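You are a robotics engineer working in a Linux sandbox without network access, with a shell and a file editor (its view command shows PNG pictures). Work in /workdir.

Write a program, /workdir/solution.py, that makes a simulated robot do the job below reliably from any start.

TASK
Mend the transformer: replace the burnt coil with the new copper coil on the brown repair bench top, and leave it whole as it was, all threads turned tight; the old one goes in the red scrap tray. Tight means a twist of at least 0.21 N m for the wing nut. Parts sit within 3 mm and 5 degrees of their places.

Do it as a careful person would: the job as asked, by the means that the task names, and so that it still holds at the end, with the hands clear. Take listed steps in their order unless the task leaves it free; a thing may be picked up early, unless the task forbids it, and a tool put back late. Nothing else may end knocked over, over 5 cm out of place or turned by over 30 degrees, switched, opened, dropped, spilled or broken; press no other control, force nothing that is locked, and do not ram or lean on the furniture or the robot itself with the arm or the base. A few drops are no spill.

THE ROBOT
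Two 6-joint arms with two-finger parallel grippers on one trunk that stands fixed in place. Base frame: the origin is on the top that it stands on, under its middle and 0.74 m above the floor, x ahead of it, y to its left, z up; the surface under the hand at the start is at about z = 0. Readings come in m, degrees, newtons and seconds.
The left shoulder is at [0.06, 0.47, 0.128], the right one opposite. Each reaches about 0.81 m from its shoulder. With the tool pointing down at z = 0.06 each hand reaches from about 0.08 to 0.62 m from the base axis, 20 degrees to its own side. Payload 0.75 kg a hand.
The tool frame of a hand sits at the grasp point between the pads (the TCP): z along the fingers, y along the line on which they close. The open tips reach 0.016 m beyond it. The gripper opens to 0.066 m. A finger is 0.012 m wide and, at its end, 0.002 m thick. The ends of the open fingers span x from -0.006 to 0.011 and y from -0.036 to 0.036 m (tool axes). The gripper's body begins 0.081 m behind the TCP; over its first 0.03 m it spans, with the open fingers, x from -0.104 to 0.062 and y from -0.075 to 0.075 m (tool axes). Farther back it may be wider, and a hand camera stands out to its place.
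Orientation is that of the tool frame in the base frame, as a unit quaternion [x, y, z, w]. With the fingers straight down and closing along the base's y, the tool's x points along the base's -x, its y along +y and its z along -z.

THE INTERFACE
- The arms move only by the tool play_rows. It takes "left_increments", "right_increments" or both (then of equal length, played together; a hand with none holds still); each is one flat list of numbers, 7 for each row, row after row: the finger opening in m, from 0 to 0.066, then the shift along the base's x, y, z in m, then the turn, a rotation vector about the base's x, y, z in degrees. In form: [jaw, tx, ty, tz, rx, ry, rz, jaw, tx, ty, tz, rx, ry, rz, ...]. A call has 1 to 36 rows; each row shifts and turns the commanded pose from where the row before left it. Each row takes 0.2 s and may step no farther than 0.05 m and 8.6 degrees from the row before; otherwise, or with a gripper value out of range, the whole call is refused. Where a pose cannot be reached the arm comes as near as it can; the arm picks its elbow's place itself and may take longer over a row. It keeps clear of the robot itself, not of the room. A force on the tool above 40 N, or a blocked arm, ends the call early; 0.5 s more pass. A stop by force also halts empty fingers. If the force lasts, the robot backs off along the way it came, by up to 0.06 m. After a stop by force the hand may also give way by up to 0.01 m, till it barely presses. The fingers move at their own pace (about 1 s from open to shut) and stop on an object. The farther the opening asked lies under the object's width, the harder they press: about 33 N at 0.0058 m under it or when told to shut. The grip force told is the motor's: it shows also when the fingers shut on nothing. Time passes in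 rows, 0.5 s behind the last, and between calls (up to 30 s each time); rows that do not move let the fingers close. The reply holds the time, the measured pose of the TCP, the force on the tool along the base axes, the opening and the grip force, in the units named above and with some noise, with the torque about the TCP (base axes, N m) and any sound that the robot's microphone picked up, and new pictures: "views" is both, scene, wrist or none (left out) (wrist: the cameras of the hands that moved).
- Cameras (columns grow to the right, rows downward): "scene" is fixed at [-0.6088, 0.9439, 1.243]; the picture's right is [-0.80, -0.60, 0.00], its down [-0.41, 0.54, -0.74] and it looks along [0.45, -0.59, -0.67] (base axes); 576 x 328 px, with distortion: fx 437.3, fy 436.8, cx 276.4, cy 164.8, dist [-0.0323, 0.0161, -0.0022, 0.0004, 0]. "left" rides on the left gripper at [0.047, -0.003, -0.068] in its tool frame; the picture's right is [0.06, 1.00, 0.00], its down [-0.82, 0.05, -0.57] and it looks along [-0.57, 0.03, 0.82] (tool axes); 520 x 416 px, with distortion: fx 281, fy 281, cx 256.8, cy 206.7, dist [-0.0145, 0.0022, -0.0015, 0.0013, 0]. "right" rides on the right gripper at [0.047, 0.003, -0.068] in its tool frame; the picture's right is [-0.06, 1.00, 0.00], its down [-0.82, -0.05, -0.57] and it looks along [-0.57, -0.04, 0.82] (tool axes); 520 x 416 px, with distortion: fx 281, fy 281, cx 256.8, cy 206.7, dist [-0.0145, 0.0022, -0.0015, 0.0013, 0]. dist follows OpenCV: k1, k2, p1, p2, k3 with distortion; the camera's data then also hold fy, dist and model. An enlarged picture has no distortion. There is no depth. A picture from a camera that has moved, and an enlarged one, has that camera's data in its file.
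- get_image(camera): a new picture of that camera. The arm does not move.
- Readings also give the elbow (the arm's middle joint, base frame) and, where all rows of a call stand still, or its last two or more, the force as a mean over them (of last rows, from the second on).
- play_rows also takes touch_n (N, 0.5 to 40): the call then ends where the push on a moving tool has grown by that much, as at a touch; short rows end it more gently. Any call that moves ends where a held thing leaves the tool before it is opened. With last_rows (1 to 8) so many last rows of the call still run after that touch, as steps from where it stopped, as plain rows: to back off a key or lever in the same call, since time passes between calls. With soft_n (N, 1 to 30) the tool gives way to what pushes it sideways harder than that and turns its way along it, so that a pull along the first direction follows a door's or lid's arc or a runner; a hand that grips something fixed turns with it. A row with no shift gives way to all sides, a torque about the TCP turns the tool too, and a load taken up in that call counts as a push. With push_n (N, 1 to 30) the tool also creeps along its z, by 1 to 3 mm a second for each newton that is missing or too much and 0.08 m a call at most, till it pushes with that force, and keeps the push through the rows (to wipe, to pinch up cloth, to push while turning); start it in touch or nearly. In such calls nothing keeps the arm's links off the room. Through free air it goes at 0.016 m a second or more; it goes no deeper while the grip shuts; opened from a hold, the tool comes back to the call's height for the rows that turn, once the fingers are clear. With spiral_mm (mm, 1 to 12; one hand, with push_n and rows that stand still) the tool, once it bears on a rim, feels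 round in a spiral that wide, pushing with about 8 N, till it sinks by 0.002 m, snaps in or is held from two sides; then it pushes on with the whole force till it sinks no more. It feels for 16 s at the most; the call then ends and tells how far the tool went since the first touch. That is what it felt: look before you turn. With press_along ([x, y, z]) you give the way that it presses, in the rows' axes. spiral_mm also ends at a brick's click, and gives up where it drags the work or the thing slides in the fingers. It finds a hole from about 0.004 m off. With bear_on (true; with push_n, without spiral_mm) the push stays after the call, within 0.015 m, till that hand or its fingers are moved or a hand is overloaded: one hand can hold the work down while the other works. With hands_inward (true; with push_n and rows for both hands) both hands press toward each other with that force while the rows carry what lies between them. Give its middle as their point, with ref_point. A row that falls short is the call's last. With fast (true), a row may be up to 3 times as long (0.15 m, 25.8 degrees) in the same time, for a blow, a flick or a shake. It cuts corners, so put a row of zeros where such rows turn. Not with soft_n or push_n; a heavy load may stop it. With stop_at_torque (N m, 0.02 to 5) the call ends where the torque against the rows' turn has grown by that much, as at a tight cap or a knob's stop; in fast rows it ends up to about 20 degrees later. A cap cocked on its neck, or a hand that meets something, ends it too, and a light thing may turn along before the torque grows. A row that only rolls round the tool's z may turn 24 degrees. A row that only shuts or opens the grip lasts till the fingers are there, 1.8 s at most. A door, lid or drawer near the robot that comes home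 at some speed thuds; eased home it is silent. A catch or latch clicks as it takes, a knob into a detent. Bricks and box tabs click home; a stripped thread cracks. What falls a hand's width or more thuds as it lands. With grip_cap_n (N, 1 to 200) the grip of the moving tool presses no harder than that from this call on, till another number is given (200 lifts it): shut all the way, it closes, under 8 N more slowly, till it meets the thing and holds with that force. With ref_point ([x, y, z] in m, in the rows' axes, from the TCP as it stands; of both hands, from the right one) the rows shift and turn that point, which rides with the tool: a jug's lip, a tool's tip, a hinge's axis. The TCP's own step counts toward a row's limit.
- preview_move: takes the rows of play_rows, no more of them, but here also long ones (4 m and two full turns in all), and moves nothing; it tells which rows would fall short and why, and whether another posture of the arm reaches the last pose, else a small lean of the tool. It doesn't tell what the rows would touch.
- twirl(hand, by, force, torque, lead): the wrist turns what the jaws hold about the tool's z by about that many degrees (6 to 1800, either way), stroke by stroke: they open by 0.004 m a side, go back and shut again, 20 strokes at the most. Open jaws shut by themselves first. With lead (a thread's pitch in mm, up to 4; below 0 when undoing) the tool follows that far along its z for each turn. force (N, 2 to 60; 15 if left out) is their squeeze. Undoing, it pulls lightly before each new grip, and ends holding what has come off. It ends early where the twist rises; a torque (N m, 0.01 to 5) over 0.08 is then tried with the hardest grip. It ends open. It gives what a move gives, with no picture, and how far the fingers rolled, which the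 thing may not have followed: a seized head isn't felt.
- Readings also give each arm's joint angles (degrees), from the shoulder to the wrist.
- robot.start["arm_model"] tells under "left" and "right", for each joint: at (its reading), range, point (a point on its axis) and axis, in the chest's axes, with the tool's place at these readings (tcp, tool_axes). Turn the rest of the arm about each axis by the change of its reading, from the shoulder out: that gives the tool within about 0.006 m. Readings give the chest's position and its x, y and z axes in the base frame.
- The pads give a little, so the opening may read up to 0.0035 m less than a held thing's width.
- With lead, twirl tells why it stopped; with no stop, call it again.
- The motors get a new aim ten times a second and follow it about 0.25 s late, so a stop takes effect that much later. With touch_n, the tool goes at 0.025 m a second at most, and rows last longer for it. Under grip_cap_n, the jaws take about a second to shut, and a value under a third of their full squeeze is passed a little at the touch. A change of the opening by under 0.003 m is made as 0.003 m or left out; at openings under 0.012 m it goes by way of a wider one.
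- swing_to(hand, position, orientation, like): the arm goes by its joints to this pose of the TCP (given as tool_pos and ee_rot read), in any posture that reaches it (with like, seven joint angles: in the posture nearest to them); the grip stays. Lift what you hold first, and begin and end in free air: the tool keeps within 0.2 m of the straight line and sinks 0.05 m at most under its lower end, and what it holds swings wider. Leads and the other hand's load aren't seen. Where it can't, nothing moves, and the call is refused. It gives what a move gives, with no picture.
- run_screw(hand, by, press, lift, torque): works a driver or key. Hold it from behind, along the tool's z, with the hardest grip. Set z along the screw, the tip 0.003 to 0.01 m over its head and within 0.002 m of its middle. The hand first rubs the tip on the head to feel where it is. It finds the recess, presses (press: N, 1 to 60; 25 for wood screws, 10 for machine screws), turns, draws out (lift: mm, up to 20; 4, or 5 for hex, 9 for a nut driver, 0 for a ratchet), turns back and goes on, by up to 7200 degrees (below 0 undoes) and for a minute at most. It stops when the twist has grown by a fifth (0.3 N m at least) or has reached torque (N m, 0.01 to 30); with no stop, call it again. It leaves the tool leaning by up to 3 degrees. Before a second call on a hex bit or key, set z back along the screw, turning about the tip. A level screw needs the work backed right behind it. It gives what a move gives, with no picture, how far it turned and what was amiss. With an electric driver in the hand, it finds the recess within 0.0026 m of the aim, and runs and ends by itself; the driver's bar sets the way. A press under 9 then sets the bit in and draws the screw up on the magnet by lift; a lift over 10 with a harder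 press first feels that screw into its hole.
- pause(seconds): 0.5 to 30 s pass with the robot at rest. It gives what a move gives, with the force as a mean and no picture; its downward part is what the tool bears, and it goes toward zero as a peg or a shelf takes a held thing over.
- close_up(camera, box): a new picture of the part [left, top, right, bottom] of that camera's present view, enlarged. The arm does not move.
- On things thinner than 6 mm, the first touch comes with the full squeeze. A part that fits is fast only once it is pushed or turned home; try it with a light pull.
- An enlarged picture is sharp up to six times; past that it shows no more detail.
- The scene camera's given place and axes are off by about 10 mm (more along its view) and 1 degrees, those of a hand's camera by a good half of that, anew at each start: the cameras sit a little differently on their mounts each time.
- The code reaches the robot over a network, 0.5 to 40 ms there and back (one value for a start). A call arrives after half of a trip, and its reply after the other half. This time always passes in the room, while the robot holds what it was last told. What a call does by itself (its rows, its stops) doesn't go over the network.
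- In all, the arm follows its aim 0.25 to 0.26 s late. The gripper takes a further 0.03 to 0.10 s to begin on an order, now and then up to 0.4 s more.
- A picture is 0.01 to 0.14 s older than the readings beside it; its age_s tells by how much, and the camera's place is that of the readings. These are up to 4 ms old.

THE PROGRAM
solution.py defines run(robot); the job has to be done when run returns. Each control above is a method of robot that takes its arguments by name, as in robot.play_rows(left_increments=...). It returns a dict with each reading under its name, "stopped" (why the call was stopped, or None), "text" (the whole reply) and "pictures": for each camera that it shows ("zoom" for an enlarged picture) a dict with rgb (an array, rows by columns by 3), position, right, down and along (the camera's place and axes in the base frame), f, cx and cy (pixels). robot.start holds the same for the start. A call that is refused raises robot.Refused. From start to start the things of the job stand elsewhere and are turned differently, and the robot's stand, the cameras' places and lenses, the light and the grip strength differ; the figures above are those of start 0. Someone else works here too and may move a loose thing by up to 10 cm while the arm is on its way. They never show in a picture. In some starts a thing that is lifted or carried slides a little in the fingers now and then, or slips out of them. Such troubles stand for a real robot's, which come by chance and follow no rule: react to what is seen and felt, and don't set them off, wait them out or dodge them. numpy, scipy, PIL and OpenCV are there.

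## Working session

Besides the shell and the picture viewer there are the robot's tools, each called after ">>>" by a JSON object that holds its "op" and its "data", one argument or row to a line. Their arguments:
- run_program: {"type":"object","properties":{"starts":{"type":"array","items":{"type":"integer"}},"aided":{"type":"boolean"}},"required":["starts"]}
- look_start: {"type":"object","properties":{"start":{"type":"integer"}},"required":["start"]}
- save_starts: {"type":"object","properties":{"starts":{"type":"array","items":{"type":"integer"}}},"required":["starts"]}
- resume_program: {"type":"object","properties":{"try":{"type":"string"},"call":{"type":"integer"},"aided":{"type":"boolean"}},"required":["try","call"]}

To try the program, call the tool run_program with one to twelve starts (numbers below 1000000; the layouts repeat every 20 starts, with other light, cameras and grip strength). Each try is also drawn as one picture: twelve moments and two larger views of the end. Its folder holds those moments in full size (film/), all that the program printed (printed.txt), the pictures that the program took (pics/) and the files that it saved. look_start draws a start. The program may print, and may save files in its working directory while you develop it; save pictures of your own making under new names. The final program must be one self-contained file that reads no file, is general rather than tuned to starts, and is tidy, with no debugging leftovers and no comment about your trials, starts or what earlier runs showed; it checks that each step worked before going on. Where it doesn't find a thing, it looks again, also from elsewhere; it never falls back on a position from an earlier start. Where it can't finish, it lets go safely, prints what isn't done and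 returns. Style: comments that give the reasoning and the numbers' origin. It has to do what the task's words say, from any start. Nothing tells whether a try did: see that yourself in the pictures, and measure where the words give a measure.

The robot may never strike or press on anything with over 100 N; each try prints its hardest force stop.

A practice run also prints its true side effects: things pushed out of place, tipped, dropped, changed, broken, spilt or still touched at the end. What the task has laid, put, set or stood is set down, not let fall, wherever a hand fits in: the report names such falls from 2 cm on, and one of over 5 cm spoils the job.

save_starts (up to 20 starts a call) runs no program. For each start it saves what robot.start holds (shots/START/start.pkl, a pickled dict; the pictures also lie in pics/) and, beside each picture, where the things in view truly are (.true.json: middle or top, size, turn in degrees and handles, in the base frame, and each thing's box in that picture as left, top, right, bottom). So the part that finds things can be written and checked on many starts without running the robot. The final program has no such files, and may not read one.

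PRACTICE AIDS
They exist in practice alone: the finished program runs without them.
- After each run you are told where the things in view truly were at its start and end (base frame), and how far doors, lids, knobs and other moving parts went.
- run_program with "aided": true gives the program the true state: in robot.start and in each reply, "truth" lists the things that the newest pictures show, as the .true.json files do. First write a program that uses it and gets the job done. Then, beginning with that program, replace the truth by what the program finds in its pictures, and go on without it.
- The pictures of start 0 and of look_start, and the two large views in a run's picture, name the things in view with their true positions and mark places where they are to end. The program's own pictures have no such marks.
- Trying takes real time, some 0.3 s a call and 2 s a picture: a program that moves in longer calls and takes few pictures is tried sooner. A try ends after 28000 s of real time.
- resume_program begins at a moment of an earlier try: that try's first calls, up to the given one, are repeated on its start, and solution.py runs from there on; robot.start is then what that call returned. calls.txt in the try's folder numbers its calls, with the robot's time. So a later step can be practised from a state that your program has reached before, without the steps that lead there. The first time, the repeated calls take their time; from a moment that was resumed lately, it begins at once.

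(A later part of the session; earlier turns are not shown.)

```bash
cd /workdir; cat dev/p2_vision.py; cat dev/p3_parts.py
```

```text
# ---------------------------------------------------------------- shapes

class Shape:
    """A rigid thing as convex solids (they hide what lies behind) and points on its edges."""

    def __init__(self):
        self.solids = []
        self.edges = np.zeros((0, 14))

    def line(self, a, b, n1, n2, smooth=False, spacing=0.5 * MM):
        a, b = np.asarray(a, float), np.asarray(b, float)
        length = np.linalg.norm(b - a)
        n = max(1, int(round(length / spacing)))
        at = a + np.outer((np.arange(n) + 0.5) / n, b - a)
        rest = np.r_[(b - a) / length, n1, n2, smooth, length / n]
        self.edges = np.vstack([self.edges, np.hstack([at, np.tile(rest, (n, 1))])])
        return self

    def prism(self, outline, z0, z1, T=np.eye(4), smooth=False, edges='tbs', taper=1.0):
        """A convex outline (counter-clockwise, mm) drawn out from z0 to z1 (mm)."""
        low = np.c_[outline, np.full(len(outline), z0)] * MM
        high = np.c_[np.asarray(outline) * taper, np.full(len(outline), z1)] * MM
        sides = np.cross(np.roll(low, -1, 0) - low, high - low)
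        sides /= np.linalg.norm(sides, axis=1)[:, None]
        up = np.array([0.0, 0.0, 1.0])
        part = Shape()
        for k in range(len(low)):
            nxt = (k + 1) % len(low)
            if 't' in edges:
                part.line(high[k], high[nxt], up, sides[k])
            if 'b' in edges:
                part.line(low[k], low[nxt], -up, sides[k])
            if 's' in edges:
                part.line(low[k], high[k], sides[k - 1], sides[k], smooth)
        normals = np.vstack([sides, up, -up])
        part.solids.append(np.c_[normals, np.sum(normals * np.vstack([low, high[0], low[0]]), 1)])
        return self.add(part, T)

    def box(self, x, y, z, **options):
        return self.prism([(x[0], y[0]), (x[1], y[0]), (x[1], y[1]), (x[0], y[1])], *z, **options)

    def round(self, radius, z0, z1, **options):
        a = np.arange(24) * np.pi / 12
        return self.prism(radius * np.c_[np.cos(a), np.sin(a)], z0, z1, smooth=True, **options)

    def hull(self, points):
        planes = np.unique(ConvexHull(points).equations.round(7), axis=0)
        self.solids.append(planes * [1, 1, 1, -1])
        return self

    def add(self, other, T=np.eye(4), edges=True):
        R = T[:3, :3]
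        for planes in other.solids:
            normals = planes[:, :3] @ R.T
            self.solids.append(np.c_[normals, planes[:, 3] + normals @ T[:3, 3]])
        if edges:
            e = other.edges
            self.edges = np.vstack([self.edges, np.hstack(
                [apply(T, e[:, :3]), e[:, 3:6] @ R.T, e[:, 6:9] @ R.T, e[:, 9:12] @ R.T, e[:, 12:]])])
        return self

    def hides(self, eye, P, grow=-0.15 * MM):
        """Which of the points P lie behind one of the solids, seen from eye."""
        hidden = np.zeros(len(P), bool)
        for planes in self.solids:
            outside = planes[:, :3] @ eye - planes[:, 3] - grow
            rate = (P - eye) @ planes[:, :3].T
            t = -outside / np.where(np.abs(rate) < 1e-12, 1e-12, rate)
            enter = np.where(rate < 0, t, 0).max(1)
            leave = np.where(rate >= 0, t, 1).min(1)
            hidden |= np.maximum(enter, 0) < np.minimum(leave, 1)
        return hidden


# ---------------------------------------------------------------- pictures

class View:
    """A picture without distortion, and the pose T of its camera."""

    def __init__(self, picture):
        self.f, self.c = picture['f'], np.array([picture['cx'], picture['cy']])
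        rgb = np.ascontiguousarray(picture['rgb'], np.uint8)
        if picture.get('dist') is not None:
            K = np.array([[self.f, 0, self.c[0]], [0, picture.get('fy', self.f), self.c[1]], [0, 0, 1]])
            square = np.array([[self.f, 0, self.c[0]], [0, self.f, self.c[1]], [0, 0, 1]])
            maps = cv2.initUndistortRectifyMap(K, np.array(picture['dist'], float), None, square,
                                               rgb.shape[1::-1], cv2.CV_32FC1)
            rgb = cv2.remap(rgb, *maps, cv2.INTER_CUBIC, borderMode=cv2.BORDER_REPLICATE)
        self.rgb = rgb
        self.size = np.array(rgb.shape[1::-1])
        axes = np.array([picture['right'], picture['down'], picture['along']], float).T
        self.T = pose(picture['position'], Rot.from_matrix(axes).as_matrix())
        self.smooth = cv2.GaussianBlur(rgb.astype(np.float32), (0, 0), 0.7)
        self.cover = Shape()
        self._maps = None

    def project(self, P):
        C = (np.asarray(P, float) - self.T[:3, 3]) @ self.T[:3, :3]
        return self.f * C[..., :2] / np.maximum(C[..., 2:], 1e-3) + self.c

    def inside(self, uv, margin=3):
        return np.all((uv > margin) & (uv < self.size - 1 - margin), -1)

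    def on_level(self, uv, z):
        """Where the rays through these pixels meet the level z."""
        uv = np.asarray(uv, float)
        rays = np.concatenate([(uv - self.c) / self.f, np.ones(uv.shape[:-1] + (1,))], -1) @ self.T[:3, :3].T
        return self.T[:3, 3] + rays * ((z - self.T[2, 3]) / np.minimum(rays[..., 2:], -1e-3))

    def distance_maps(self):
        """For each of 12 directions, the distance to the nearest edge that runs that way."""
        if self._maps is None:
            image = np.log(cv2.GaussianBlur(self.smooth, (0, 0), 0.7) + 25)
            gx, gy = cv2.Sobel(image, -1, 1, 0) / 8, cv2.Sobel(image, -1, 0, 1) / 8
            pick = np.argmax(gx ** 2 + gy ** 2, 2)[..., None]
            gx, gy = (np.take_along_axis(g, pick, 2)[..., 0] for g in (gx, gy))
            edge = cv2.Canny((gx * 4000).astype(np.int16), (gy * 4000).astype(np.int16),
                             0.012 * 4000, 0.03 * 4000, L2gradient=True) > 0
            angle = np.arctan2(gy, gx)
            self._maps = np.array([cv2.distanceTransform(
                np.uint8(~(edge & (np.abs(wrap(angle - k * np.pi / 12, np.pi)) < 14 * DEG))),
                cv2.DIST_L2, 3) for k in range(12)]).clip(0, 100)
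        return self._maps

    def outline(self, shape, T, most=500, clip=True):
        """Points on the edges of the shape at T that this view shows, evenly spread."""
        e = shape.edges
        eye = apply(inv(T), self.T[:3, 3])
        ray = eye - e[:, :3]
        ray /= np.linalg.norm(ray, axis=1)[:, None]
        face1, face2 = np.sum(ray * e[:, 6:9], 1) > 0, np.sum(ray * e[:, 9:12], 1) > 0
        e = e[np.where(e[:, 12] > 0, face1 != face2, face1 | face2)]
        P = apply(T, e[:, :3])
        uv = self.project(P)
        keep = (self.inside(uv) if clip else True) & ((P - self.T[:3, 3]) @ self.T[:3, 2] > 0.02)
        pixels = np.linalg.norm(self.project(P + e[:, 3:6] @ T[:3, :3].T * e[:, 13:]) - uv, axis=1) * keep
        step = max(2.5, pixels.sum() / (2 * most))
        e = e[np.diff(np.floor(np.r_[0, np.cumsum(pixels)] / step)) > 0]
        e = e[~shape.hides(eye, e[:, :3])]
        e = e[~self.cover.hides(self.T[:3, 3], apply(T, e[:, :3]), grow=0.3 * MM)]
        return e[:, :3], e[:, 3:6]

    def normals(self, P, D):
        uv = self.project(P)
        along = self.project(P + 0.1 * MM * D) - uv
        along /= np.linalg.norm(along, axis=-1, keepdims=True) + 1e-12
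        return uv, np.stack([-along[..., 1], along[..., 0]], -1)

    def steps_across(self, uv, normal, reach):
        """The strongest colour steps across each edge point: offsets (pixels) and merits (0 to 1)."""
        s = np.arange(-reach - 2, reach + 3, dtype=np.float32)
        along = np.c_[normal[:, 1], -normal[:, 0]]
        profile = 0
        for t in (-1.5, 0, 1.5):
            at = ((uv + t * along)[:, None] + s[None, :, None] * normal[:, None]).astype(np.float32)
            profile = profile + cv2.remap(self.smooth, at[..., 0], at[..., 1], cv2.INTER_LINEAR,
                                          borderMode=cv2.BORDER_REPLICATE) / 3
        slope = np.linalg.norm(profile[:, 2:] - profile[:, :-2], axis=2) / 2
        left, mid, right = slope[:, :-2], slope[:, 1:-1], slope[:, 2:]
        contrast = mid / (profile[:, 2:-2].mean(2) + 40)
        merit = np.where((mid > left) & (mid >= right), contrast ** 2 / (contrast ** 2 + 0.05 ** 2), 0)
        offset = s[2:-2] + 0.5 * (left - right) / np.minimum(left - 2 * mid + right, -1e-6)
        top = np.argsort(-merit, 1)[:, :4]
        merit = np.take_along_axis(merit, top, 1)
        return np.where(merit > 0, np.take_along_axis(offset, top, 1), 0), merit


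class Fit:
    """The pose of a shape that best lays its edges on those of some views.

    The pose is the guess, shifted and turned about the pivot; spread gives the doubt about
    these six numbers (base axes), as standard deviations or as a covariance.
    """

    def __init__(self, shape, views, guess, spread, pivot=None):
        self.shape, self.views, self.guess = shape, views, guess
        self.pivot = guess[:3, 3] if pivot is None else np.asarray(pivot, float)
        spread = np.asarray(spread, float)
        self.prior = np.diag(spread ** 2) if spread.ndim == 1 else spread
        self.weight = np.linalg.inv(self.prior)
        self.x = np.zeros(6)
        self.cov, self.match, self.count = self.prior, 0.0, 0

    def at(self, x):
        R = rot(x[3:])
        return pose(self.pivot + x[:3] - R @ self.pivot, R) @ self.guess

    @property
    def T(self):
        return self.at(self.x)

    def search(self, number=1500, keep=3):
        """A swarm of poses, drawn from the doubt and bred toward the picture's edges."""
        rng = np.random.default_rng(0)
        root = np.linalg.cholesky(self.prior)
        sets = []
        for view in self.views:
            P, D = view.outline(self.shape, self.guess, most=220 // len(self.views))
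            if len(P) > 5:
                P, D = apply(self.guess, P), D @ self.guess[:3, :3].T
                sets.append((view, P - self.pivot, D))
        if not sets:
            return self

        def cost(X, cut):
            R = Rot.from_rotvec(X[:, 3:]).as_matrix().transpose(0, 2, 1)
            total = []
            for view, P, D in sets:
                uv, normal = view.normals(P @ R + (self.pivot + X[:, None, :3]), D @ R)
                bins = np.round(np.arctan2(normal[..., 1], normal[..., 0]) * 12 / np.pi).astype(int) % 12
                pixel = np.clip(np.round(uv), 0, view.size - 1).astype(int)
                d = np.minimum(view.distance_maps()[bins, pixel[..., 1], pixel[..., 0]] / cut, 1)
                total.append(np.where(view.inside(uv, 0), d, 0.8))
            return np.hstack(total).mean(1) + 0.002 * np.sum(X @ self.weight * X, 1)

        X = rng.normal(size=(number, 6)) @ root.T
        view, P, D = sets[0]
        blur = np.median(np.linalg.norm(view.project(P.mean(0) @ Rot.from_rotvec(X[:, 3:]).as_matrix().transpose(0, 2, 1)
                                                     + self.pivot + X[:, :3]) - view.project(P.mean(0) + self.pivot), axis=1))
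        cut = max(0.35 * blur, 5.0)
        for _ in range(7):
            best = X[np.argsort(cost(X, cut))[:30]]
            mix = best[rng.integers(30, size=(3, number // 3))]
            X = np.vstack([best, mix[0] + 0.5 * (mix[1] - mix[2]) * rng.uniform(0.2, 1.2, (number // 3, 1))
                           + 0.04 * rng.normal(size=(number // 3, 6)) @ root.T])
            cut = max(0.7 * cut, 3.0)
        results = []
        for x in X[np.argsort(cost(X, 3.0))[:keep * 8:8]]:
            self.x = x
            self.refine()
            results.append((self.match - 0.002 * self.x @ self.weight @ self.x, len(results),
                            self.x, self.cov, self.match, self.count))
        self.x, self.cov, self.match, self.count = max(results)[2:]
        return self

    def refine(self, widths=(3.0, 1.5, 0.9)):
        """Gauss-Newton on the edge offsets; each point leans to the steps near it."""
        for width in widths:
            rows, offsets, merits = [], [], []
            T = self.T
            for view in self.views:
                P, D = view.outline(self.shape, T)
                if len(P) == 0:
                    continue
                P = apply(T, P)
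                uv, normal = view.normals(P, D @ T[:3, :3].T)
                offset, merit = view.steps_across(uv, normal, int(3 * width + 1))
                depth = (P - view.T[:3, 3]) @ view.T[:3, 2]
                g = np.c_[normal * view.f, -np.sum(normal * (uv - view.c), 1)] / depth[:, None] @ view.T[:3, :3].T
                rows.append(np.c_[g, np.cross(P - self.pivot - self.x[:3], g)])
                offsets.append(offset)
                merits.append(merit)
            if not rows:
                self.match, self.count = 0.0, 0
                return self
            A, offset, merit = np.vstack(rows), np.vstack(offsets), np.vstack(merits)
            # Neighbouring points err alike, so all together count as some 60 at the most.
            worth = min(0.3, 60 / len(A)) / max(0.6, 0.6 * width) ** 2
            dx = np.zeros(6)
            for _ in range(8):
                like = merit * np.exp(-0.5 * ((offset - (A @ dx)[:, None]) / width) ** 2)
                share = like / (like.sum(1, keepdims=True) + 0.15)
                H = worth * (A.T * share.sum(1)) @ A + self.weight
                dx = np.linalg.solve(H, worth * A.T @ np.sum(share * offset, 1) - self.weight @ self.x)
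            self.x = np.r_[self.x[:3] + dx[:3], rotvec(rot(dx[3:]) @ rot(self.x[3:]))]
            self.cov, self.count = np.linalg.inv(H), len(A)
            self.match = float(np.mean(np.max(
                merit * np.exp(-0.5 * ((offset - (A @ dx)[:, None]) / 1.2) ** 2), 1)))
        return self


# ---------------------------------------------------------------- the parts (mm)

def at(x, y=0.0, z=0.0, turn=0.0):
    return pose(np.array([x, y, z]) * MM, rz(turn))


STUD_X, STUD_TOP = 86, 114
COIL_Z, LEG_TOP, BAR_Z, CHANNEL_Z, NUT_Z = 26, 80, 80, 88, 99


def coil_shape():
    s = Shape().box((-23, 23), (-26, 26), (0, 2.5)).box((-23, 23), (-26, 26), (49.5, 52))
    corners = ((1, 1), (-1, 1), (-1, -1), (1, -1))
    winding = [(a * 14.3 + 7.5 * np.cos(t), b * 17.3 + 7.5 * np.sin(t))
               for k, (a, b) in enumerate(corners) for t in (k + np.arange(5) / 4) * np.pi / 2]
    s.prism(winding, 2.5, 49.5, smooth=True, edges='s')
    bore = [np.array([a * 11.5, b * 14.5, 52]) * MM for a, b in corners]
    for k, (a, b) in enumerate(corners):
        s.line(bore[k - 1], bore[k], (0, 0, 1), (0, 0, 1))
        s.box((-2.5, 2.5), (-0.5, 0.5), (52, 59), T=at(13 * a, 23 * b), edges='ts')
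    return s


def nut_shape():
    s = Shape().round(6.5, 0, 7)
    wing = [(5, 1.2), (11, 3.5), (16.3, 8.5), (16.4, 14), (14, 17), (10, 16), (5.5, 7.5)]
    for turn in (0, np.pi):
        s.prism(wing, -1.5, 1.5, T=pose(R=rz(turn) @ rot([np.pi / 2, 0, 0])))
    return s


def channel_shape():
    s = Shape().box((-100, 100), (-17.5, 17.5), (8, 11), edges='ts')
    for y in ((15, 17.5), (-17.5, -15)):
        s.box((-100, 100), y, (0, 8), edges='bs')
    return s


def stud_shape():
    s = Shape().round(5, 4.5, 92).round(3, 92, STUD_TOP - 1.5, edges='s')
    return s.round(3, STUD_TOP - 1.5, STUD_TOP, taper=2 / 3, edges='ts')


def leg_shape():
    return Shape().box((-11, 11), (-14, 14), (COIL_Z, LEG_TOP), edges='ts')


def core_shape():
    s = Shape().box((-100, 100), (-42, 42), (0, 4.5)).box((-77, 77), (-14.5, 14.5), (4.5, COIL_Z), edges='')
    for y in ((14.5, 24.5), (-24.5, -14.5)):
        s.box((-80, 80), y, (4.5, COIL_Z))
    for end in (-1, 1):
        s.add(STUD, at(end * STUD_X)).add(COIL, at(end * 55, 0, COIL_Z))
    return s


def finger_shape(width):
    s = Shape()
    near, far, outer = (8.82, -0.1, 16), (-1.14, -0.16, 16), (8.82, 1.46, 16)
    for side in (-1, 1):
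        def place(points):
            return (np.array(points, float) * MM + [0, width / 2, 0]) * [1, side, 1]
        for a, b in ((near, far), (outer, (14.32, 14.01, -12)), (far, (-19.97, 5.15, -35))):
            s.line(*place([a, b]), (1, 0, 0), (0, 0, -1))
        s.hull(place([near, far, outer, (-1.14, 1.46, 16)]
                     + [(x, y, -45) for x in (-23.7, 20.8) for y in (6.2, 28.8)]))
        s.hull(place([(x, y, z) for x in (-20, 22) for y in (8, 70) for z in (-50, -24)]))
    return s


COIL, NUT, CHANNEL, STUD, LEG = coil_shape(), nut_shape(), channel_shape(), stud_shape(), leg_shape()
BAR = Shape().box((-80, 80), (-14, 14), (0, 16))
CORE = core_shape()


# ---------------------------------------------------------------- calibration

class Hand(Arm):
    """An arm whose true pose is kept known through its camera."""

    SPREAD = np.r_[np.array([1.0, 0.8, 0.8, 2.5, 1.5, 2.5]) * DEG, [5 * MM] * 3, [0.6 * DEG] * 3,
                   np.array([0.5, 0.5, 0.8]) * MM, [0.2 * DEG] * 3]

    def __init__(self, cell, side, first):
        super().__init__(cell, side)
        self.own = slice(first, first + 18)
        self.mount = inv(self.T) @ View(cell.robot.start['pictures'][side]).T
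        self.seen_from = self.T
        self.held = None

    def fading(self, T):
        d = gap(self.seen_from, T)
        return np.exp(-np.linalg.norm(d[:3]) / 0.15 - np.linalg.norm(d[3:]) / (120 * DEG))

    def tool(self, state=None):
        e = (self.cell.state if state is None else state)[self.own]
        return moved(self.fk(self.q + e[:6]), e[12:] * self.fading(self.T))

    def eye(self, state=None):
        """The camera in the tool's frame."""
        return moved(self.mount, (self.cell.state if state is None else state)[self.own][6:12])

    def reading_for(self, T):
        e = self.cell.state[self.own]
        q = self.ik(moved(T, -e[12:] * self.fading(T)), self.q + e[:6])
        return self.fk(q - e[:6])

    def move(self, T, **options):
        return self.go(self.reading_for(T), **options)

    def place(self, T, **options):
        if np.linalg.norm(gap(self.tool(), T)[:3]) > 4 * MM or np.linalg.norm(gap(self.tool(), T)[3:]) > 2 * DEG:
            self.move(T)
        return self.settle(self.reading_for(T), **options)

    def grip(self, width, **options):
        return self.rows([np.r_[width, np.zeros(6)]] * 2, **options)

    def look(self, point=None, times=2.0, whole=True):
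        """New pictures: the whole view and, if a point is given, the part around it, enlarged."""
        self.cell.age(self)
        views = []
        if whole:
            views.append(View(self.cell.call('get_image', camera=self.side)['pictures'][self.side]))
        if point is not None:
            lens = self.cell.robot.start['pictures'][self.side]
            size = np.array(lens['rgb'].shape[1::-1])
            C = apply(inv(self.tool() @ self.eye()), point)
            half = size / times / 2
            middle = np.clip(lens['f'] * C[:2] / max(C[2], 0.01) + [lens['cx'], lens['cy']], half, size - half)
            box = [float(x) for x in np.r_[middle - half, middle + half]]
            views.append(View(self.cell.call('close_up', camera=self.side, box=box)['pictures']['zoom']))
        return self.posed(views)

    def posed(self, views):
        cover = Shape().add(finger_shape(self.width), self.tool(), edges=False)
        if self.held is not None:
            cover.add(self.held.shape, self.tool() @ self.held.in_hand, edges=False)
        for view in views:
            view.T, view.cover = self.tool() @ self.eye(), cover
        return views

    def learn_mount(self, views):
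        fingers = finger_shape(self.width)
        fingers.solids = []
        for view in views:
            view.T, view.cover = self.eye(), Shape()
        fit = self.cell.learn(fingers, views, lambda state: inv(self.eye(state)), np.zeros(3), 0.6)
        self.posed(views)
        return fit

    def learn_pose(self, views, least=0.4):
        cell = self.cell
        fit = cell.learn(cell.assembly(), views,
                         lambda state: inv(self.tool(state) @ self.eye(state)) @ cell.core(state),
                         self.tool()[:3, 3], least)
        self.posed(views)
        return fit


class Part:
    def __init__(self, name, shape, seat):
        self.name, self.shape, self.seat = name, shape, seat
        self.fitted = seat
        self.T = None
        self.in_hand = None


class Cell:
    def __init__(self, robot):
        self.robot = robot
        self.hands = {'left': Hand(self, 'left', 0), 'right': Hand(self, 'right', 18)}
        self.state = np.zeros(42)
        self.doubt = np.diag(np.r_[Hand.SPREAD, Hand.SPREAD, 10 * MM, 10 * MM, 1 * MM,
                                   0.15 * DEG, 0.15 * DEG, 2 * DEG] ** 2)
        self.core_guess = np.eye(4)
        self.nuts = {end: Part('wing nut', NUT, at(end * STUD_X, 0, NUT_Z)) for end in (-1, 1)}
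        self.channel = Part('clamp channel', CHANNEL, at(0, 0, CHANNEL_Z))
        self.bar = Part('laminated bar', BAR, at(0, 0, BAR_Z))
        self.burnt = Part('burnt coil', COIL, at(0, 0, COIL_Z))
        self.new = Part('new coil', COIL, at(0, 0, COIL_Z))
        self.new.fitted = None
        self.parts = [*self.nuts.values(), self.channel, self.bar, self.burnt, self.new]

    def call(self, name, **arguments):
        reply = getattr(self.robot, name)(**arguments)
        if 'left_tool_pos' in reply:
            for hand in self.hands.values():
                hand.read(reply)
            self.clock = reply['clock']
        return reply

    def core(self, state=None):
        return moved(self.core_guess, (self.state if state is None else state)[36:])

    def assembly(self, without=None):
        s = Shape().add(CORE)
        if self.bar.fitted is None:
            for x in (-55, 0, 55):
                s.add(LEG, at(x))
        for part in self.parts:
            if part.fitted is not None and part is not without:
                s.add(part.shape, part.fitted, edges=part.shape is not NUT)
        return s

    def age(self, hand):
        keep = np.ones(42)
        rest = slice(hand.own.start + 12, hand.own.stop)
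        keep[rest] = 0.95 * hand.fading(hand.T)
        fresh = np.zeros(42)
        fresh[rest] = (1 - keep[rest] ** 2) * Hand.SPREAD[12:] ** 2
        self.state = self.state * keep
        self.doubt = self.doubt * np.outer(keep, keep) + np.diag(fresh)
        hand.seen_from = hand.T

    def learn(self, shape, views, in_camera, pivot, least):
        """Fit a shape whose pose in the camera's frame follows from the state, and update that."""
        camera = views[0].T
        guess = camera @ in_camera(self.state)

        def offset(state):
            D = camera @ in_camera(state) @ inv(guess)
            return np.r_[apply(D, pivot) - pivot, rotvec(D)]

        def slopes(state):
            x = offset(state)
            return x, np.array([offset(state + 1e-5 * e) - x for e in np.eye(42)]).T / 1e-5

        x, G = slopes(self.state)
        spread = 2 * G @ self.doubt @ G.T + np.diag(np.r_[[0.7 * MM] * 3, [0.3 * DEG] * 3] ** 2)
        fit = Fit(shape, views[:1], guess, spread, pivot).search()
        if len(views) > 1:
            fit.views = views
            fit.refine()
        fit.good = fit.match >= least and fit.count >= 40
        if fit.good:
            total = np.linalg.inv(fit.cov)
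            floor = np.linalg.inv(np.eye(6) + (total - fit.weight) @ np.diag(np.r_[[0.05 * MM] * 3, [0.04 * DEG] * 3] ** 2))
            H, b = floor @ (total - fit.weight), floor @ total @ fit.x
            before, weight = self.state, np.linalg.inv(self.doubt)
            for k in range(3):
                if k:
                    x, G = slopes(self.state)
                self.doubt = np.linalg.inv(weight + G.T @ H @ G)
                self.state = self.state + self.doubt @ (G.T @ (b - H @ x) - weight @ (self.state - before))
        return fit
```

```bash
cd /workdir; cat dev/devhead.py dev/exp.py dev/util.py dev/logwrap.py mk.sh; cat runs/011_start3/printed.txt; cat runs/011_start3/calls.txt | cut -c1-200 | tail -90
```

```text
import sys; sys.path.insert(0,'/workdir/dev')
from logwrap import Logged
np.set_printoptions(precision=2,suppress=True,linewidth=200)
def draw(view,items,k=1):
    im=cv2.resize(view.rgb[:,:,::-1],None,fx=k,fy=k,interpolation=cv2.INTER_CUBIC)
    for i,(shape,T) in enumerate(items):
        P,D=view.outline(shape,T,most=400)
        for u in view.project(apply(T,P)): cv2.circle(im,tuple(np.round(((u+0.5)*k-0.5)*16).astype(int)),10,[(255,0,0),(0,255,0),(255,0,255),(0,255,255)][i%4],-1,cv2.LINE_AA,4)
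    return im
def mmdeg(x): return np.r_[x[:3]/MM,x[3:]/DEG]
def snap(c,name,point,times=6,cam='scene'):
    v=View(c.robot.start['pictures']['scene']) if not hasattr(c,'sv') else c.sv
    c.sv=v; half=v.size/times/2; m=np.clip(v.project(point),half,v.size-half)
    r=c.call('close_up',camera='scene',box=[float(x) for x in np.r_[m-half,m+half]]); cv2.imwrite(name+'.png',r['pictures']['zoom']['rgb'][:,:,::-1])
def truth(c,name):
    r=c.call('get_image',camera='scene')
    return [(t['centre'],t['yaw'],t['tilt']) for t in r['truth'] if t['name']==name]

def run(robot):
    core=[t for t in robot.start['truth'] if t['name']=='clamp channel'][0]['centre']
    robot=Logged(robot); c=Cell(robot); c.core_guess=pose([core[0]+0.005,core[1]-0.005,0],rz(-np.pi/2))
    try:
        for s,sg in (('left',1),('right',-1)):
            a=c.hands[s]; a.go(shifted(a.T,[-0.03,0,0.03])); a.swing(down([0.2,sg*0.3,0.3],-sg*np.pi/2))
        a=c.hands['right']; H=np.pi/2
        nutp=lambda z: apply(c.core(),[0.086,0,z])
        a.move(down(nutp(0.22),H))
        vs=a.look(); vs+=a.look(apply(a.tool(),[0,0.04,0]),2,False)+a.look(apply(a.tool(),[0,-0.04,0]),2,False)
        f=a.learn_mount(vs); f=a.learn_pose(vs); print('pose',f.match,mmdeg(f.x))
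        for h in (80,-80):
            a.move(down(nutp(0.16),H+h*DEG)); f=a.learn_pose(a.look()); print('pose',f.match,mmdeg(f.x))
        a.jaw=0.043
        nut=c.nuts[1]; N=nut.seat
        def seen(name):
            nonlocal N
            vs=a.look(apply(c.core()@N,[0,0,0.008]),3); f=a.learn_pose(vs)
            g=Fit(NUT,vs[1:],c.core()@N,[0.3*MM,0.3*MM,1.5*MM,0.3*DEG,0.3*DEG,10*DEG]).search()
            M=inv(c.core())@g.T; N=at(86,0,M[2,3]/MM,yaw_of(M)); nut.fitted=N
            cv2.imwrite(name+'.png',draw(vs[1],[(NUT,g.T)]))
            print(name,'t',c.clock,'fit %.2f %.2f'%(f.match,g.match),'nut',M[:3,3]/MM,yaw_of(M)/DEG,'tool',mmdeg(gap(c.core()@down([0.086,0,0],yaw_of(inv(c.core())@a.tool())+np.pi),a.tool())))
        def over(dz):
            return c.core()@down([0.086,0,N[2,3]+dz],np.pi/2+wrap(yaw_of(N),np.pi))
        a.place(over(0.04)); seen('n0')
        a.place(over(0.0185)); seen('n1'); a.place(over(0.0185))
        a.grip(0.025)
        for k in range(10):
            a.rows(a.roll_rows(2*DEG,2*DEG,0.025)); print('q7 %.1f'%(a.q[5]/DEG),a.torque[2],a.width,end=' | ')
        a.rows(a.roll_rows(160*DEG,23*DEG,0.025)); print(a.torque[2],a.width)
        a.rows([np.r_[0.043,np.zeros(6)]]+a.roll_rows(-180*DEG,23*DEG,0.043)); seen('n2')
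        for k in range(7):
            a.place(over(0.0165),tol=0.5*MM,tol_z=1*MM,tol_turn=0.7*DEG)
            for j in range(4):
                r=a.rows([np.r_[0.025,np.zeros(6)]]+a.roll_rows(180*DEG,23*DEG,0.025)); w=a.width; tq=a.torque[2]
                r2=a.rows([np.r_[0.043,np.zeros(6)]]+a.roll_rows(-180*DEG,23*DEG,0.043)); print('   ',w,tq,r['stopped'],r2['stopped'],mmdeg(gap(over(0.0165),a.tool())))
            N=shifted(N,[0,0,0.002]); seen('n%d'%(k+3))
            if N[2,3]>0.1105: break
        pickle.dump((c.state,c.doubt,c.core_guess),open('state.pkl','wb'))
    finally:
        robot.save()
import pickle
import sys,pickle,json,glob,time,os
sys.path.insert(0,'/workdir')
from mont import mont
np.set_printoptions(precision=2,suppress=True,linewidth=200)
def loadpic(f):
    p=json.load(open(f[:-4]+'.json')); p['rgb']=cv2.imread(f)[:,:,::-1]; return p
def draw(view,items,k=2):
    im=cv2.resize(view.rgb[:,:,::-1],None,fx=k,fy=k,interpolation=cv2.INTER_CUBIC)
    for i,(shape,T) in enumerate(items):
        P,D=view.outline(shape,T,most=900)
        for u in view.project(apply(T,P)): cv2.circle(im,tuple(np.round(((u+0.5)*k-0.5)*16).astype(int)),12,[(255,0,0),(0,255,0),(255,0,255),(0,255,255)][i%4],-1,cv2.LINE_AA,4)
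    return im
import pickle, numpy as np
class Logged:
    """dev only: keeps every call and reply"""
    def __init__(s, robot):
        s._r=robot; s.start=robot.start; s.Refused=robot.Refused; s.log=[('start',{},s._strip(robot.start))]
    def _strip(s,r):
        r=dict(r); r['pictures']={c:{k:v for k,v in p.items() if k!='rgb'} for c,p in r.get('pictures',{}).items()}
        return r
    def __getattr__(s,name):
        f=getattr(s._r,name)
        def call(**kw):
            r=f(**kw); s.log.append((name,kw,s._strip(r))); return r
        return call
    def save(s):
        pickle.dump(s.log,open('log.pkl','wb'))
cat dev/p1_motion.py dev/p2_vision.py dev/p3_parts.py $(ls dev/p4*.py dev/p5*.py 2>/dev/null) dev/devhead.py dev/exp.py > solution.py
pose 0.7601844563944068 [-1.06  3.8  -2.84 -0.96 -2.08  2.22]
pose 0.7435756207605769 [ 0.22  1.62  1.11  0.02  0.25 -0.16]
pose 0.7619798479944824 [-0.84  0.19  0.65 -0.26 -0.1   0.11]
n0 t 24.6 fit 0.74 0.60 nut [ 85.96  -0.37 100.1 ] -0.027313292777065536 tool [ -0.55  -0.27 139.12  -0.18  -0.04  -0.  ]
n1 t 45.1 fit 0.71 0.60 nut [ 86.    -0.49 100.04] -0.14785693257488053 tool [ -0.25  -1.02 118.15   0.04   0.23   0.  ]
q7 72.1 -0.21 0.0313 | q7 69.8 -0.16 0.0313 | q7 68.3 -0.15 0.0313 | q7 65.3 -0.06 0.0313 | q7 64.2 -0.16 0.0313 | q7 61.6 -0.09 0.0313 | q7 59.9 -0.17 0.0313 | q7 57.7 -0.11 0.0313 | q7 55.3 -0.08 0.0313 | q7 53.7 -0.09 0.0313 | -0.01 0.0313
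n2 t 66.6 fit 0.73 0.61 nut [ 86.01  -0.49 100.41] -0.5578664340885195 tool [ -1.2    1.06 120.01   0.16  -0.12  -0.  ]
    0.031 -0.09 None None [-18.55   0.32  -3.82  -0.68   2.15   2.06]
    0.0209 -0.33 None None [-14.89   1.31  -4.61  -0.16   1.73   2.64]
    0.0235 -0.23 None None [-10.34  -0.82  -4.01  -0.58   1.26   1.92]
    0.0235 -0.24 None None [-10.83  -1.    -5.31  -0.87   1.35   2.06]
n3 t 102.8 fit 0.22 0.08 nut [ 85.89   0.09 102.76] 13.15834653230723 tool [-10.82  -1.21 111.61  -0.9    1.35   0.01]
    0.0249 -0.46 None None [-1.28  0.61  0.27  0.24 -0.09  0.84]
    0.0244 -0.44 None None [-1.78  0.3  -0.33  0.23  0.05  0.75]
    0.0241 -0.47 None None [-0.18  0.59 -1.36  0.04 -0.16  0.8 ]
    0.0246 -0.42 None None [-3.89  0.8  -1.01  0.18  0.15  1.16]
n4 t 133.8 fit 0.17 0.07 nut [ 85.81  -0.04 103.36] 32.199064833874615 tool [ -3.88   0.59 118.26   0.18   0.16   0.  ]
    0.0246 0.03 None None [-1.35  0.55  5.43  1.44 -0.17  0.93]
    0.0246 0.01 None None [-1.97  0.06  6.83  1.26 -0.04  0.83]
    0.0246 0.03 None None [-1.95  0.67  7.23  1.53 -0.13  0.86]
    0.0246 0.03 None None [-1.46  0.17  7.14  1.44 -0.06  0.66]
n5 t 160.3 fit 0.19 0.08 nut [ 85.9   -0.32 105.21] 31.5836602630152 tool [ -1.45  -0.05 127.01   1.44  -0.05   0.01]
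    0.0246 -0.03 None None [ 1.11  1.95  6.03  0.72 -0.46  0.66]
    0.0246 -0.01 None None [ 6.    6.22  8.43  2.   -1.28  2.08]
    0.0249 0.0 None None [ 4.42  1.24  6.67  0.83 -0.94  1.23]
    0.0261 -0.21 None None [16.32 -1.51  7.37  0.49 -2.61  1.24]
n6 t 187.6 fit 0.40 0.04 nut [ 86.02  -0.05 108.03] 42.19328138843051 tool [ 16.33  -1.74 129.08   0.51  -2.6   -0.03]
    0.0249 0.05 None None [ 1.17  1.4   0.55 -0.37 -0.37  0.8 ]
    0.0249 0.03 None None [ 0.89  2.13 -0.33 -0.4  -0.16  0.47]
    0.0249 0.02 None None [ 0.78  1.43 -0.84 -0.57 -0.11  0.46]
    0.0249 0.0 None None [ 0.96  0.92 -0.67 -0.77 -0.13  0.58]
n7 t 215.9 fit 0.18 0.04 nut [ 85.98   0.18 112.33] 35.41202375935314 tool [  0.97   0.69 123.86  -0.78  -0.13   0.  ]
55 56.7 s play_rows
56 57.7 s play_rows
57 58.4 s play_rows
58 59.2 s play_rows
59 59.9 s play_rows
60 60.6 s play_rows
61 61.4 s play_rows
62 62.1 s play_rows
63 64.1 s play_rows
64 66.6 s play_rows
65 66.6 s get_image
66 66.7 s close_up
67 68.5 s play_rows
68 69.4 s play_rows
69 72.0 s play_rows
70 75.0 s play_rows
71 78.2 s play_rows
72 85.3 s play_rows
73 87.8 s play_rows
74 93.4 s play_rows
75 96.2 s play_rows
76 102.8 s play_rows
77 102.8 s get_image
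78 102.8 s close_up
79 104.6 s play_rows
80 105.6 s play_rows
81 106.5 s play_rows
82 107.5 s play_rows
83 108.4 s play_rows
84 109.3 s play_rows
85 110.3 s play_rows
86 111.2 s play_rows
87 113.8 s play_rows
88 117.5 s play_rows
89 120.1 s play_rows
90 122.8 s play_rows
91 125.3 s play_rows
92 128.1 s play_rows
93 130.6 s play_rows
94 133.8 s play_rows
95 133.8 s get_image
96 133.9 s close_up
97 135.8 s play_rows
98 136.8 s play_rows
99 137.7 s play_rows
100 138.7 s play_rows
101 139.6 s play_rows
102 142.1 s play_rows
103 144.7 s play_rows
104 147.4 s play_rows
105 149.9 s play_rows
106 152.5 s play_rows
107 155.2 s play_rows
108 157.8 s play_rows
109 160.3 s play_rows
110 160.4 s get_image
111 160.4 s close_up
112 161.9 s play_rows
113 162.9 s play_rows
114 163.8 s play_rows
115 164.8 s play_rows
116 165.7 s play_rows
117 166.6 s play_rows
118 169.2 s play_rows
119 171.8 s play_rows
120 174.4 s play_rows
121 177.1 s play_rows
122 179.7 s play_rows
123 182.2 s play_rows
124 185.0 s play_rows
125 187.6 s play_rows
126 187.6 s get_image
127 187.7 s close_up
128 189.4 s play_rows
129 190.3 s play_rows
130 191.2 s play_rows
131 192.2 s play_rows
132 193.1 s play_rows
133 194.1 s play_rows
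134 195.0 s play_rows
135 197.6 s play_rows
136 200.3 s play_rows
137 202.9 s play_rows
138 205.4 s play_rows
139 208.1 s play_rows
140 210.7 s play_rows
141 213.2 s play_rows
142 215.9 s play_rows
143 215.9 s get_image
144 216.0 s close_up
```

```bash
cd /workdir; cat > dev/a1.py <<'E'
import pickle,numpy as np,sys
np.set_printoptions(precision=2,suppress=True,linewidth=220)
log=pickle.load(open(sys.argv[1]+'/log.pkl','rb'))
s=sys.argv[4] if len(sys.argv)>4 else 'right'
for i in range(int(sys.argv[2]),min(len(log),int(sys.argv[3]))):
    n,kw,r=log[i]
    if s+'_tool_pos' not in r: continue
    inc=np.array(kw.get(s+'_increments',[])).reshape(-1,7)
    print(i,n,r['clock'],{k:v for k,v in kw.items() if 'incr' not in k},'n',len(inc),'sum',(inc.sum(0)[1:]*[1000,1000,1000,1,1,1]) if len(inc) else '', 'jaw',inc[-1,0] if len(inc) else '')
    print('     pos',np.array(r[s+'_tool_pos'])*1000,'q',r[s+'_joint angles'],'F',r[s+'_wrist_force'],'T',r[s+'_torque'],'w',r[s+'_grip_width'],r[s+'_gripper_force'],r['stopped'])
E
python3 dev/a1.py runs/011_start3 50 78; python3 - <<'E'
import pickle
log=pickle.load(open('/workdir/runs/011_start3/log.pkl','rb'))
for i in (63,64,69,70,71,72): print(log[i][2]['text'][:900]); print()
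E
```

```text
50 play_rows 51.7 {} n 2 sum [ 0.62  1.44  1.04  0.57 -0.23 -0.11] jaw 0.043
     pos [ 158.8 -124.9  116.3] q [75.2, 3.9, 0.0, 107.0, -2.2, 69.4, 73.3] F [1.3, 0.3, 2.6] T [-0.26, 0.17, 0.02] w 0.0429 0.0 None
51 play_rows 52.7 {} n 2 sum [-0.83  1.16  3.29  0.17  0.28  0.17] jaw 0.043
     pos [ 158.3 -125.5  116.8] q [75.3, 3.9, 0.0, 106.9, -2.2, 69.8, 73.0] F [-2.5, -7.1, -3.8] T [0.27, -0.14, 0.01] w 0.0429 0.1 None
52 play_rows 54.5 {} n 2 sum [0. 0. 0. 0. 0. 0.] jaw 0.025
     pos [ 158.1 -125.5  118.2] q [75.3, 3.9, 0.0, 106.7, -2.2, 70.1, 73.0] F [0.6, -1.0, 2.4] T [-0.05, 0.0, 0.03] w 0.0313 32.7 None
53 play_rows 55.2 {} n 1 sum [ 0.    0.    0.   -0.07  0.    2.  ] jaw 0.025
     pos [ 158.1 -125.5  118.2] q [75.3, 3.9, 0.0, 106.7, -2.2, 70.1, 72.1] F [-0.6, -0.5, 3.4] T [-0.07, 0.08, -0.21] w 0.0313 32.9 None
54 play_rows 56.0 {} n 1 sum [ 0.    0.    0.   -0.07  0.    2.  ] jaw 0.025
     pos [ 158.1 -125.5  118.2] q [75.3, 3.9, 0.0, 106.7, -2.2, 70.1, 69.8] F [-2.2, -8.3, 1.2] T [0.35, -0.14, -0.16] w 0.0313 32.3 None
55 play_rows 56.7 {} n 1 sum [ 0.    0.    0.   -0.07  0.    2.  ] jaw 0.025
     pos [ 158.1 -125.5  118.2] q [75.3, 4.0, 0.0, 106.7, -2.3, 70.2, 68.3] F [-0.1, -2.9, -0.5] T [0.09, 0.08, -0.15] w 0.0313 32.7 None
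56 play_rows 57.7 {} n 1 sum [ 0.    0.    0.   -0.07  0.    2.  ] jaw 0.025
     pos [ 158.1 -125.5  118.2] q [75.2, 4.0, 0.0, 106.7, -2.1, 70.2, 65.3] F [0.2, -5.7, 1.4] T [0.23, 0.07, -0.06] w 0.0313 32.7 None
57 play_rows 58.4 {} n 1 sum [ 0.    0.    0.   -0.07  0.    2.  ] jaw 0.025
     pos [ 158.1 -125.5  118.2] q [75.3, 4.0, 0.0, 106.7, -2.3, 70.2, 64.2] F [0.5, -4.8, 0.8] T [0.12, 0.06, -0.16] w 0.0313 32.4 None
58 play_rows 59.2 {} n 1 sum [ 0.    0.    0.   -0.07  0.    2.  ] jaw 0.025
     pos [ 158.1 -125.5  118.2] q [75.2, 4.0, 0.0, 106.7, -2.1, 70.2, 61.6] F [-1.6, -6.8, -0.2] T [0.21, -0.19, -0.09] w 0.0313 32.7 None
59 play_rows 59.9 {} n 1 sum [ 0.    0.    0.   -0.07  0.    2.  ] jaw 0.025
     pos [ 158.1 -125.5  118.2] q [75.3, 4.0, 0.0, 106.7, -2.2, 70.2, 59.9] F [-0.4, -4.0, 0.3] T [0.14, 0.06, -0.17] w 0.0313 32.2 None
60 play_rows 60.6 {} n 1 sum [ 0.    0.    0.   -0.07  0.    2.  ] jaw 0.025
     pos [ 158.1 -125.5  118.2] q [75.3, 4.0, 0.0, 106.7, -2.3, 70.2, 57.7] F [1.0, 0.3, 4.0] T [-0.24, -0.03, -0.11] w 0.0313 32.3 None
61 play_rows 61.4 {} n 1 sum [ 0.    0.    0.   -0.07  0.    2.  ] jaw 0.025
     pos [ 158.1 -125.5  118.2] q [75.3, 4.0, 0.0, 106.7, -2.3, 70.2, 55.3] F [0.5, -0.6, 0.7] T [-0.06, 0.02, -0.08] w 0.0313 32.5 None
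62 play_rows 62.1 {} n 1 sum [ 0.    0.    0.   -0.07  0.    2.  ] jaw 0.025
     pos [ 158.1 -125.5  118.1] q [75.3, 4.0, 0.0, 106.7, -2.3, 70.2, 53.7] F [0.7, 0.2, 4.1] T [-0.33, 0.05, -0.09] w 0.0313 32.3 None
63 play_rows 64.1 {} n 7 sum [  0.     0.     0.    -5.51   0.29 159.9 ] jaw 0.025
     pos [ 158.3 -125.5  118.5] q [75.2, 4.0, 0.0, 106.6, -2.2, 70.2, -106.3] F [-2.4, -8.9, 0.6] T [0.09, -0.18, -0.01] w 0.0313 32.1 None
64 play_rows 66.6 {} n 9 sum [   0.      0.      0.      6.2    -0.32 -179.89] jaw 0.043
     pos [ 157.4 -124.1  118.7] q [75.3, 4.0, 0.0, 106.5, -2.0, 70.2, 72.2] F [-0.7, -2.4, -0.6] T [0.24, -0.15, 0.04] w 0.0435 0.0 None
67 play_rows 68.5 {} n 2 sum [ 0.31 -2.97 -4.23 -0.23  0.11 -0.91] jaw 0.043
     pos [ 157.6 -125.5  117. ] q [75.2, 4.0, 0.0, 106.9, -2.0, 70.0, 73.2] F [-0.9, 4.2, 3.4] T [-0.33, 0.03, 0.04] w 0.0435 0.1 None
68 play_rows 69.4 {} n 2 sum [ 0.85  0.67 -4.88 -0.63  0.2   0.05] jaw 0.043
     pos [ 158.2 -125.6  114.8] q [75.1, 4.2, 0.0, 107.0, -2.0, 69.7, 73.3] F [-3.0, -7.3, 3.9] T [0.06, -0.03, 0.11] w 0.0432 0.0 None
69 play_rows 72.0 {} n 9 sum [  0.     0.     0.    -5.22   3.12 179.9 ] jaw 0.025
     pos [ 158.6 -125.6  115. ] q [75.1, 4.2, 0.0, 107.0, -2.0, 69.7, -105.3] F [0.1, -0.1, 9.3] T [-0.31, 0.08, -0.09] w 0.031 32.0 None
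70 play_rows 75.0 {} n 9 sum [   0.      0.      0.      5.22   -3.12 -179.9 ] jaw 0.043
     pos [ 140.1 -125.2  111.6] q [76.9, 4.4, 0.0, 107.4, 0.1, 70.2, 72.1] F [-15.4, -3.6, 8.2] T [0.1, 0.23, 0.47] w 0.0423 0.0 None
71 play_rows 78.2 {} n 9 sum [  0.     0.     0.    -5.22   3.12 179.9 ] jaw 0.025
     pos [ 178.1 -142.7  110.9] q [72.8, 4.3, 0.0, 107.9, -4.8, 71.4, -104.7] F [11.3, -25.5, 12.3] T [-0.49, 0.22, -0.33] w 0.0209 0.0 None
72 play_rows 85.3 {} n 9 sum [   0.      0.      0.      5.22   -3.12 -179.9 ] jaw 0.043
     pos [ 143.7 -124.2  110.8] q [76.5, 4.4, 0.0, 107.5, -0.2, 69.5, 71.2] F [-13.4, 0.2, -0.9] T [-0.27, -0.14, 0.48] w 0.0435 2.8 None
73 play_rows 87.8 {} n 9 sum [  0.     0.     0.    -5.22   3.12 179.9 ] jaw 0.025
     pos [ 171.2 -133.4  111.7] q [73.7, 4.4, 0.0, 107.4, -3.8, 70.1, -105.0] F [9.5, -9.5, 4.2] T [-0.31, 0.14, -0.23] w 0.0235 0.1 None
74 play_rows 93.4 {} n 9 sum [   0.      0.      0.      5.22   -3.12 -179.9 ] jaw 0.043
     pos [ 148.3 -126.3  111.5] q [76.1, 4.4, 0.0, 107.5, -0.8, 69.9, 71.7] F [-10.7, -6.1, 3.7] T [0.1, -0.05, 0.36] w 0.0426 0.1 None
75 play_rows 96.2 {} n 9 sum [  0.     0.     0.    -5.22   3.12 179.9 ] jaw 0.025
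     pos [ 172.1 -133.2  111.8] q [73.6, 4.4, 0.0, 107.4, -3.9, 70.0, -105.4] F [9.4, -9.7, 3.8] T [-0.29, 0.05, -0.24] w 0.0235 0.0 None
76 play_rows 102.8 {} n 9 sum [   0.      0.      0.      5.22   -3.12 -179.9 ] jaw 0.043
     pos [ 147.8 -126.5  110.2] q [76.1, 4.6, 0.0, 107.4, -0.8, 70.0, 71.6] F [-10.8, -6.3, 7.5] T [0.22, -0.07, 0.43] w 0.0418 0.0 None
clock: 64.1
left_tool_pos: [0.2001, 0.2995, 0.2963]
left_ee_rot: [0.706, 0.708, 0.002, -0.009]
left_wrist_force: [0.2, -0.7, 0.5]
left_torque: [0.0, -0.01, 0.03]
left_grip_width: 0.0661
left_gripper_force: 0.0
left_joint angles: [50.7, -23.9, 0.0, 100.5, -0.1, 104.5, -39.3]
left_elbow: [0.017, 0.5221, 0.4261]
right_tool_pos: [0.1583, -0.1255, 0.1185]
right_ee_rot: [1.0, 0.019, 0.015, 0.011]
right_wrist_force: [-2.4, -8.9, 0.6]
right_torque: [0.09, -0.18, -0.01]
right_grip_width: 0.0313
right_gripper_force: 32.1
right_joint angles: [75.2, 4.0, 0.0, 106.6, -2.2, 70.2, -106.3]
right_elbow: [0.0801, -0.393, 0.4229]
right joints allow a turn about the tool's z of: [280.0, -60.0]
chest position: [-0.0, -0.0001, 0.128]
chest axes: [[1.0, 0.0, 0.0], [0.0, 1.0, 0.0], [0.0, 0.0, 1.0]]

clock: 66.6
left_tool_pos: [0.2001, 0.2995, 0.2963]
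left_ee_rot: [0.706, 0.708, 0.001, -0.009]
left_wrist_force: [-0.3, -1.1, -0.2]
left_torque: [0.02, 0.02, 0.05]
left_grip_width: 0.0661
left_gripper_force: 0.0
left_joint angles: [50.7, -24.0, 0.0, 100.5, -0.1, 104.5, -39.3]
left_elbow: [0.017, 0.5221, 0.4261]
right_tool_pos: [0.1574, -0.1241, 0.1187]
right_ee_rot: [-0.033, 0.999, -0.01, 0.015]
right_wrist_force: [-0.7, -2.4, -0.6]
right_torque: [0.24, -0.15, 0.04]
right_grip_width: 0.0435
right_gripper_force: 0.0
right_joint angles: [75.3, 4.0, 0.0, 106.5, -2.0, 70.2, 72.2]
right_elbow: [0.0801, -0.392, 0.423]
right joints allow a turn about the tool's z of: [100.0, -240.0]
chest position: [-0.0, -0.0001, 0.128]
chest axes: [[1.0, 0.0, 0.0], [0.0, 1.0, 0.0], [0.0, 0.0, 1.0]]

clock: 72.0
left_tool_pos: [0.2001, 0.2996, 0.2964]
left_ee_rot: [0.706, 0.708, 0.001, -0.009]
left_wrist_force: [0.5, -0.8, -0.5]
left_torque: [0.0, 0.0, 0.02]
left_grip_width: 0.0661
left_gripper_force: 0.0
left_joint angles: [50.7, -24.0, 0.0, 100.5, -0.1, 104.5, -39.3]
left_elbow: [0.017, 0.5221, 0.4261]
right_tool_pos: [0.1586, -0.1256, 0.115]
right_ee_rot: [1.0, 0.01, 0.013, 0.011]
right_wrist_force: [0.1, -0.1, 9.3]
right_torque: [-0.31, 0.08, -0.09]
right_grip_width: 0.031
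right_gripper_force: 32.0
right_joint angles: [75.1, 4.2, 0.0, 107.0, -2.0, 69.7, -105.3]
right_elbow: [0.081, -0.3911, 0.4231]
right joints allow a turn about the tool's z of: [280.0, -60.0]
chest position: [-0.0, -0.0001, 0.128]
chest axes: [[1.0, 0.0, 0.0], [0.0, 1.0, 0.0], [0.0, 0.0, 1.0]]

clock: 75.0
left_tool_pos: [0.2001, 0.2996, 0.2964]
left_ee_rot: [0.706, 0.708, 0.001, -0.009]
left_wrist_force: [0.3, -0.5, 0.6]
left_torque: [-0.04, 0.02, 0.03]
left_grip_width: 0.0661
left_gripper_force: 0.0
left_joint angles: [50.7, -24.0, 0.0, 100.5, -0.1, 104.5, -39.3]
left_elbow: [0.017, 0.5221, 0.4261]
right_tool_pos: [0.1401, -0.1252, 0.1116]
right_ee_rot: [-0.041, 0.999, -0.017, -0.005]
right_wrist_force: [-15.4, -3.6, 8.2]
right_torque: [0.1, 0.23, 0.47]
right_grip_width: 0.0423
right_gripper_force: 0.0
right_joint angles: [76.9, 4.4, 0.0, 107.4, 0.1, 70.2, 72.1]
right_elbow: [0.0789, -0.39, 0.423]
right joints allow a turn about the tool's z of: [100.0, -240.0]
chest position: [-0.0, -0.0001, 0.128]
chest axes: [[1.0, 0.0, 0.0001], [0.0, 1.0, 0.0], [-0.0001, 0.0, 1.0]]

clock: 78.2
left_tool_pos: [0.2002, 0.2993, 0.2966]
left_ee_rot: [0.706, 0.708, 0.001, -0.009]
left_wrist_force: [-0.2, -0.6, 0.0]
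left_torque: [-0.06, 0.01, 0.05]
left_grip_width: 0.0661
left_gripper_force: 0.1
left_joint angles: [50.7, -24.0, 0.0, 100.5, -0.1, 104.5, -39.3]
left_elbow: [0.017, 0.5221, 0.4261]
right_tool_pos: [0.1781, -0.1427, 0.1109]
right_ee_rot: [0.999, -0.008, 0.029, 0.04]
right_wrist_force: [11.3, -25.5, 12.3]
right_torque: [-0.49, 0.22, -0.33]
right_grip_width: 0.0209
right_gripper_force: 0.0
right_joint angles: [72.8, 4.3, 0.0, 107.9, -4.8, 71.4, -104.7]
right_elbow: [0.0839, -0.3921, 0.4229]
right joints allow a turn about the tool's z of: [280.0, -60.0]
chest position: [-0.0, -0.0001, 0.128]
chest axes: [[1.0, 0.0, 0.0], [0.0, 1.0, 0.0], [0.0, 0.0, 1.0]]

clock: 85.3
left_tool_pos: [0.2001, 0.2994, 0.2966]
left_ee_rot: [0.706, 0.708, 0.002, -0.008]
left_wrist_force: [0.0, -0.6, -0.4]
left_torque: [0.02, 0.03, 0.02]
left_grip_width: 0.0661
left_gripper_force: 0.2
left_joint angles: [50.7, -24.0, 0.0, 100.5, -0.1, 104.5, -39.3]
left_elbow: [0.017, 0.5221, 0.4261]
right_tool_pos: [0.1437, -0.1242, 0.1108]
right_ee_rot: [-0.046, 0.999, -0.012, -0.001]
right_wrist_force: [-13.4, 0.2, -0.9]
right_torque: [-0.27, -0.14, 0.48]
right_grip_width: 0.0435
right_gripper_force: 2.8
right_joint angles: [76.5, 4.4, 0.0, 107.5, -0.2, 69.5, 71.2]
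right_elbow: [0.0791, -0.3899, 0.4231]
right joints allow a turn about the tool's z of: [100.0, -240.0]
chest position: [-0.0, -0.0001, 0.128]
chest axes: [[1.0, 0.0, 0.0], [0.0, 1.0, 0.0], [0.0, 0.0, 1.0]]
```

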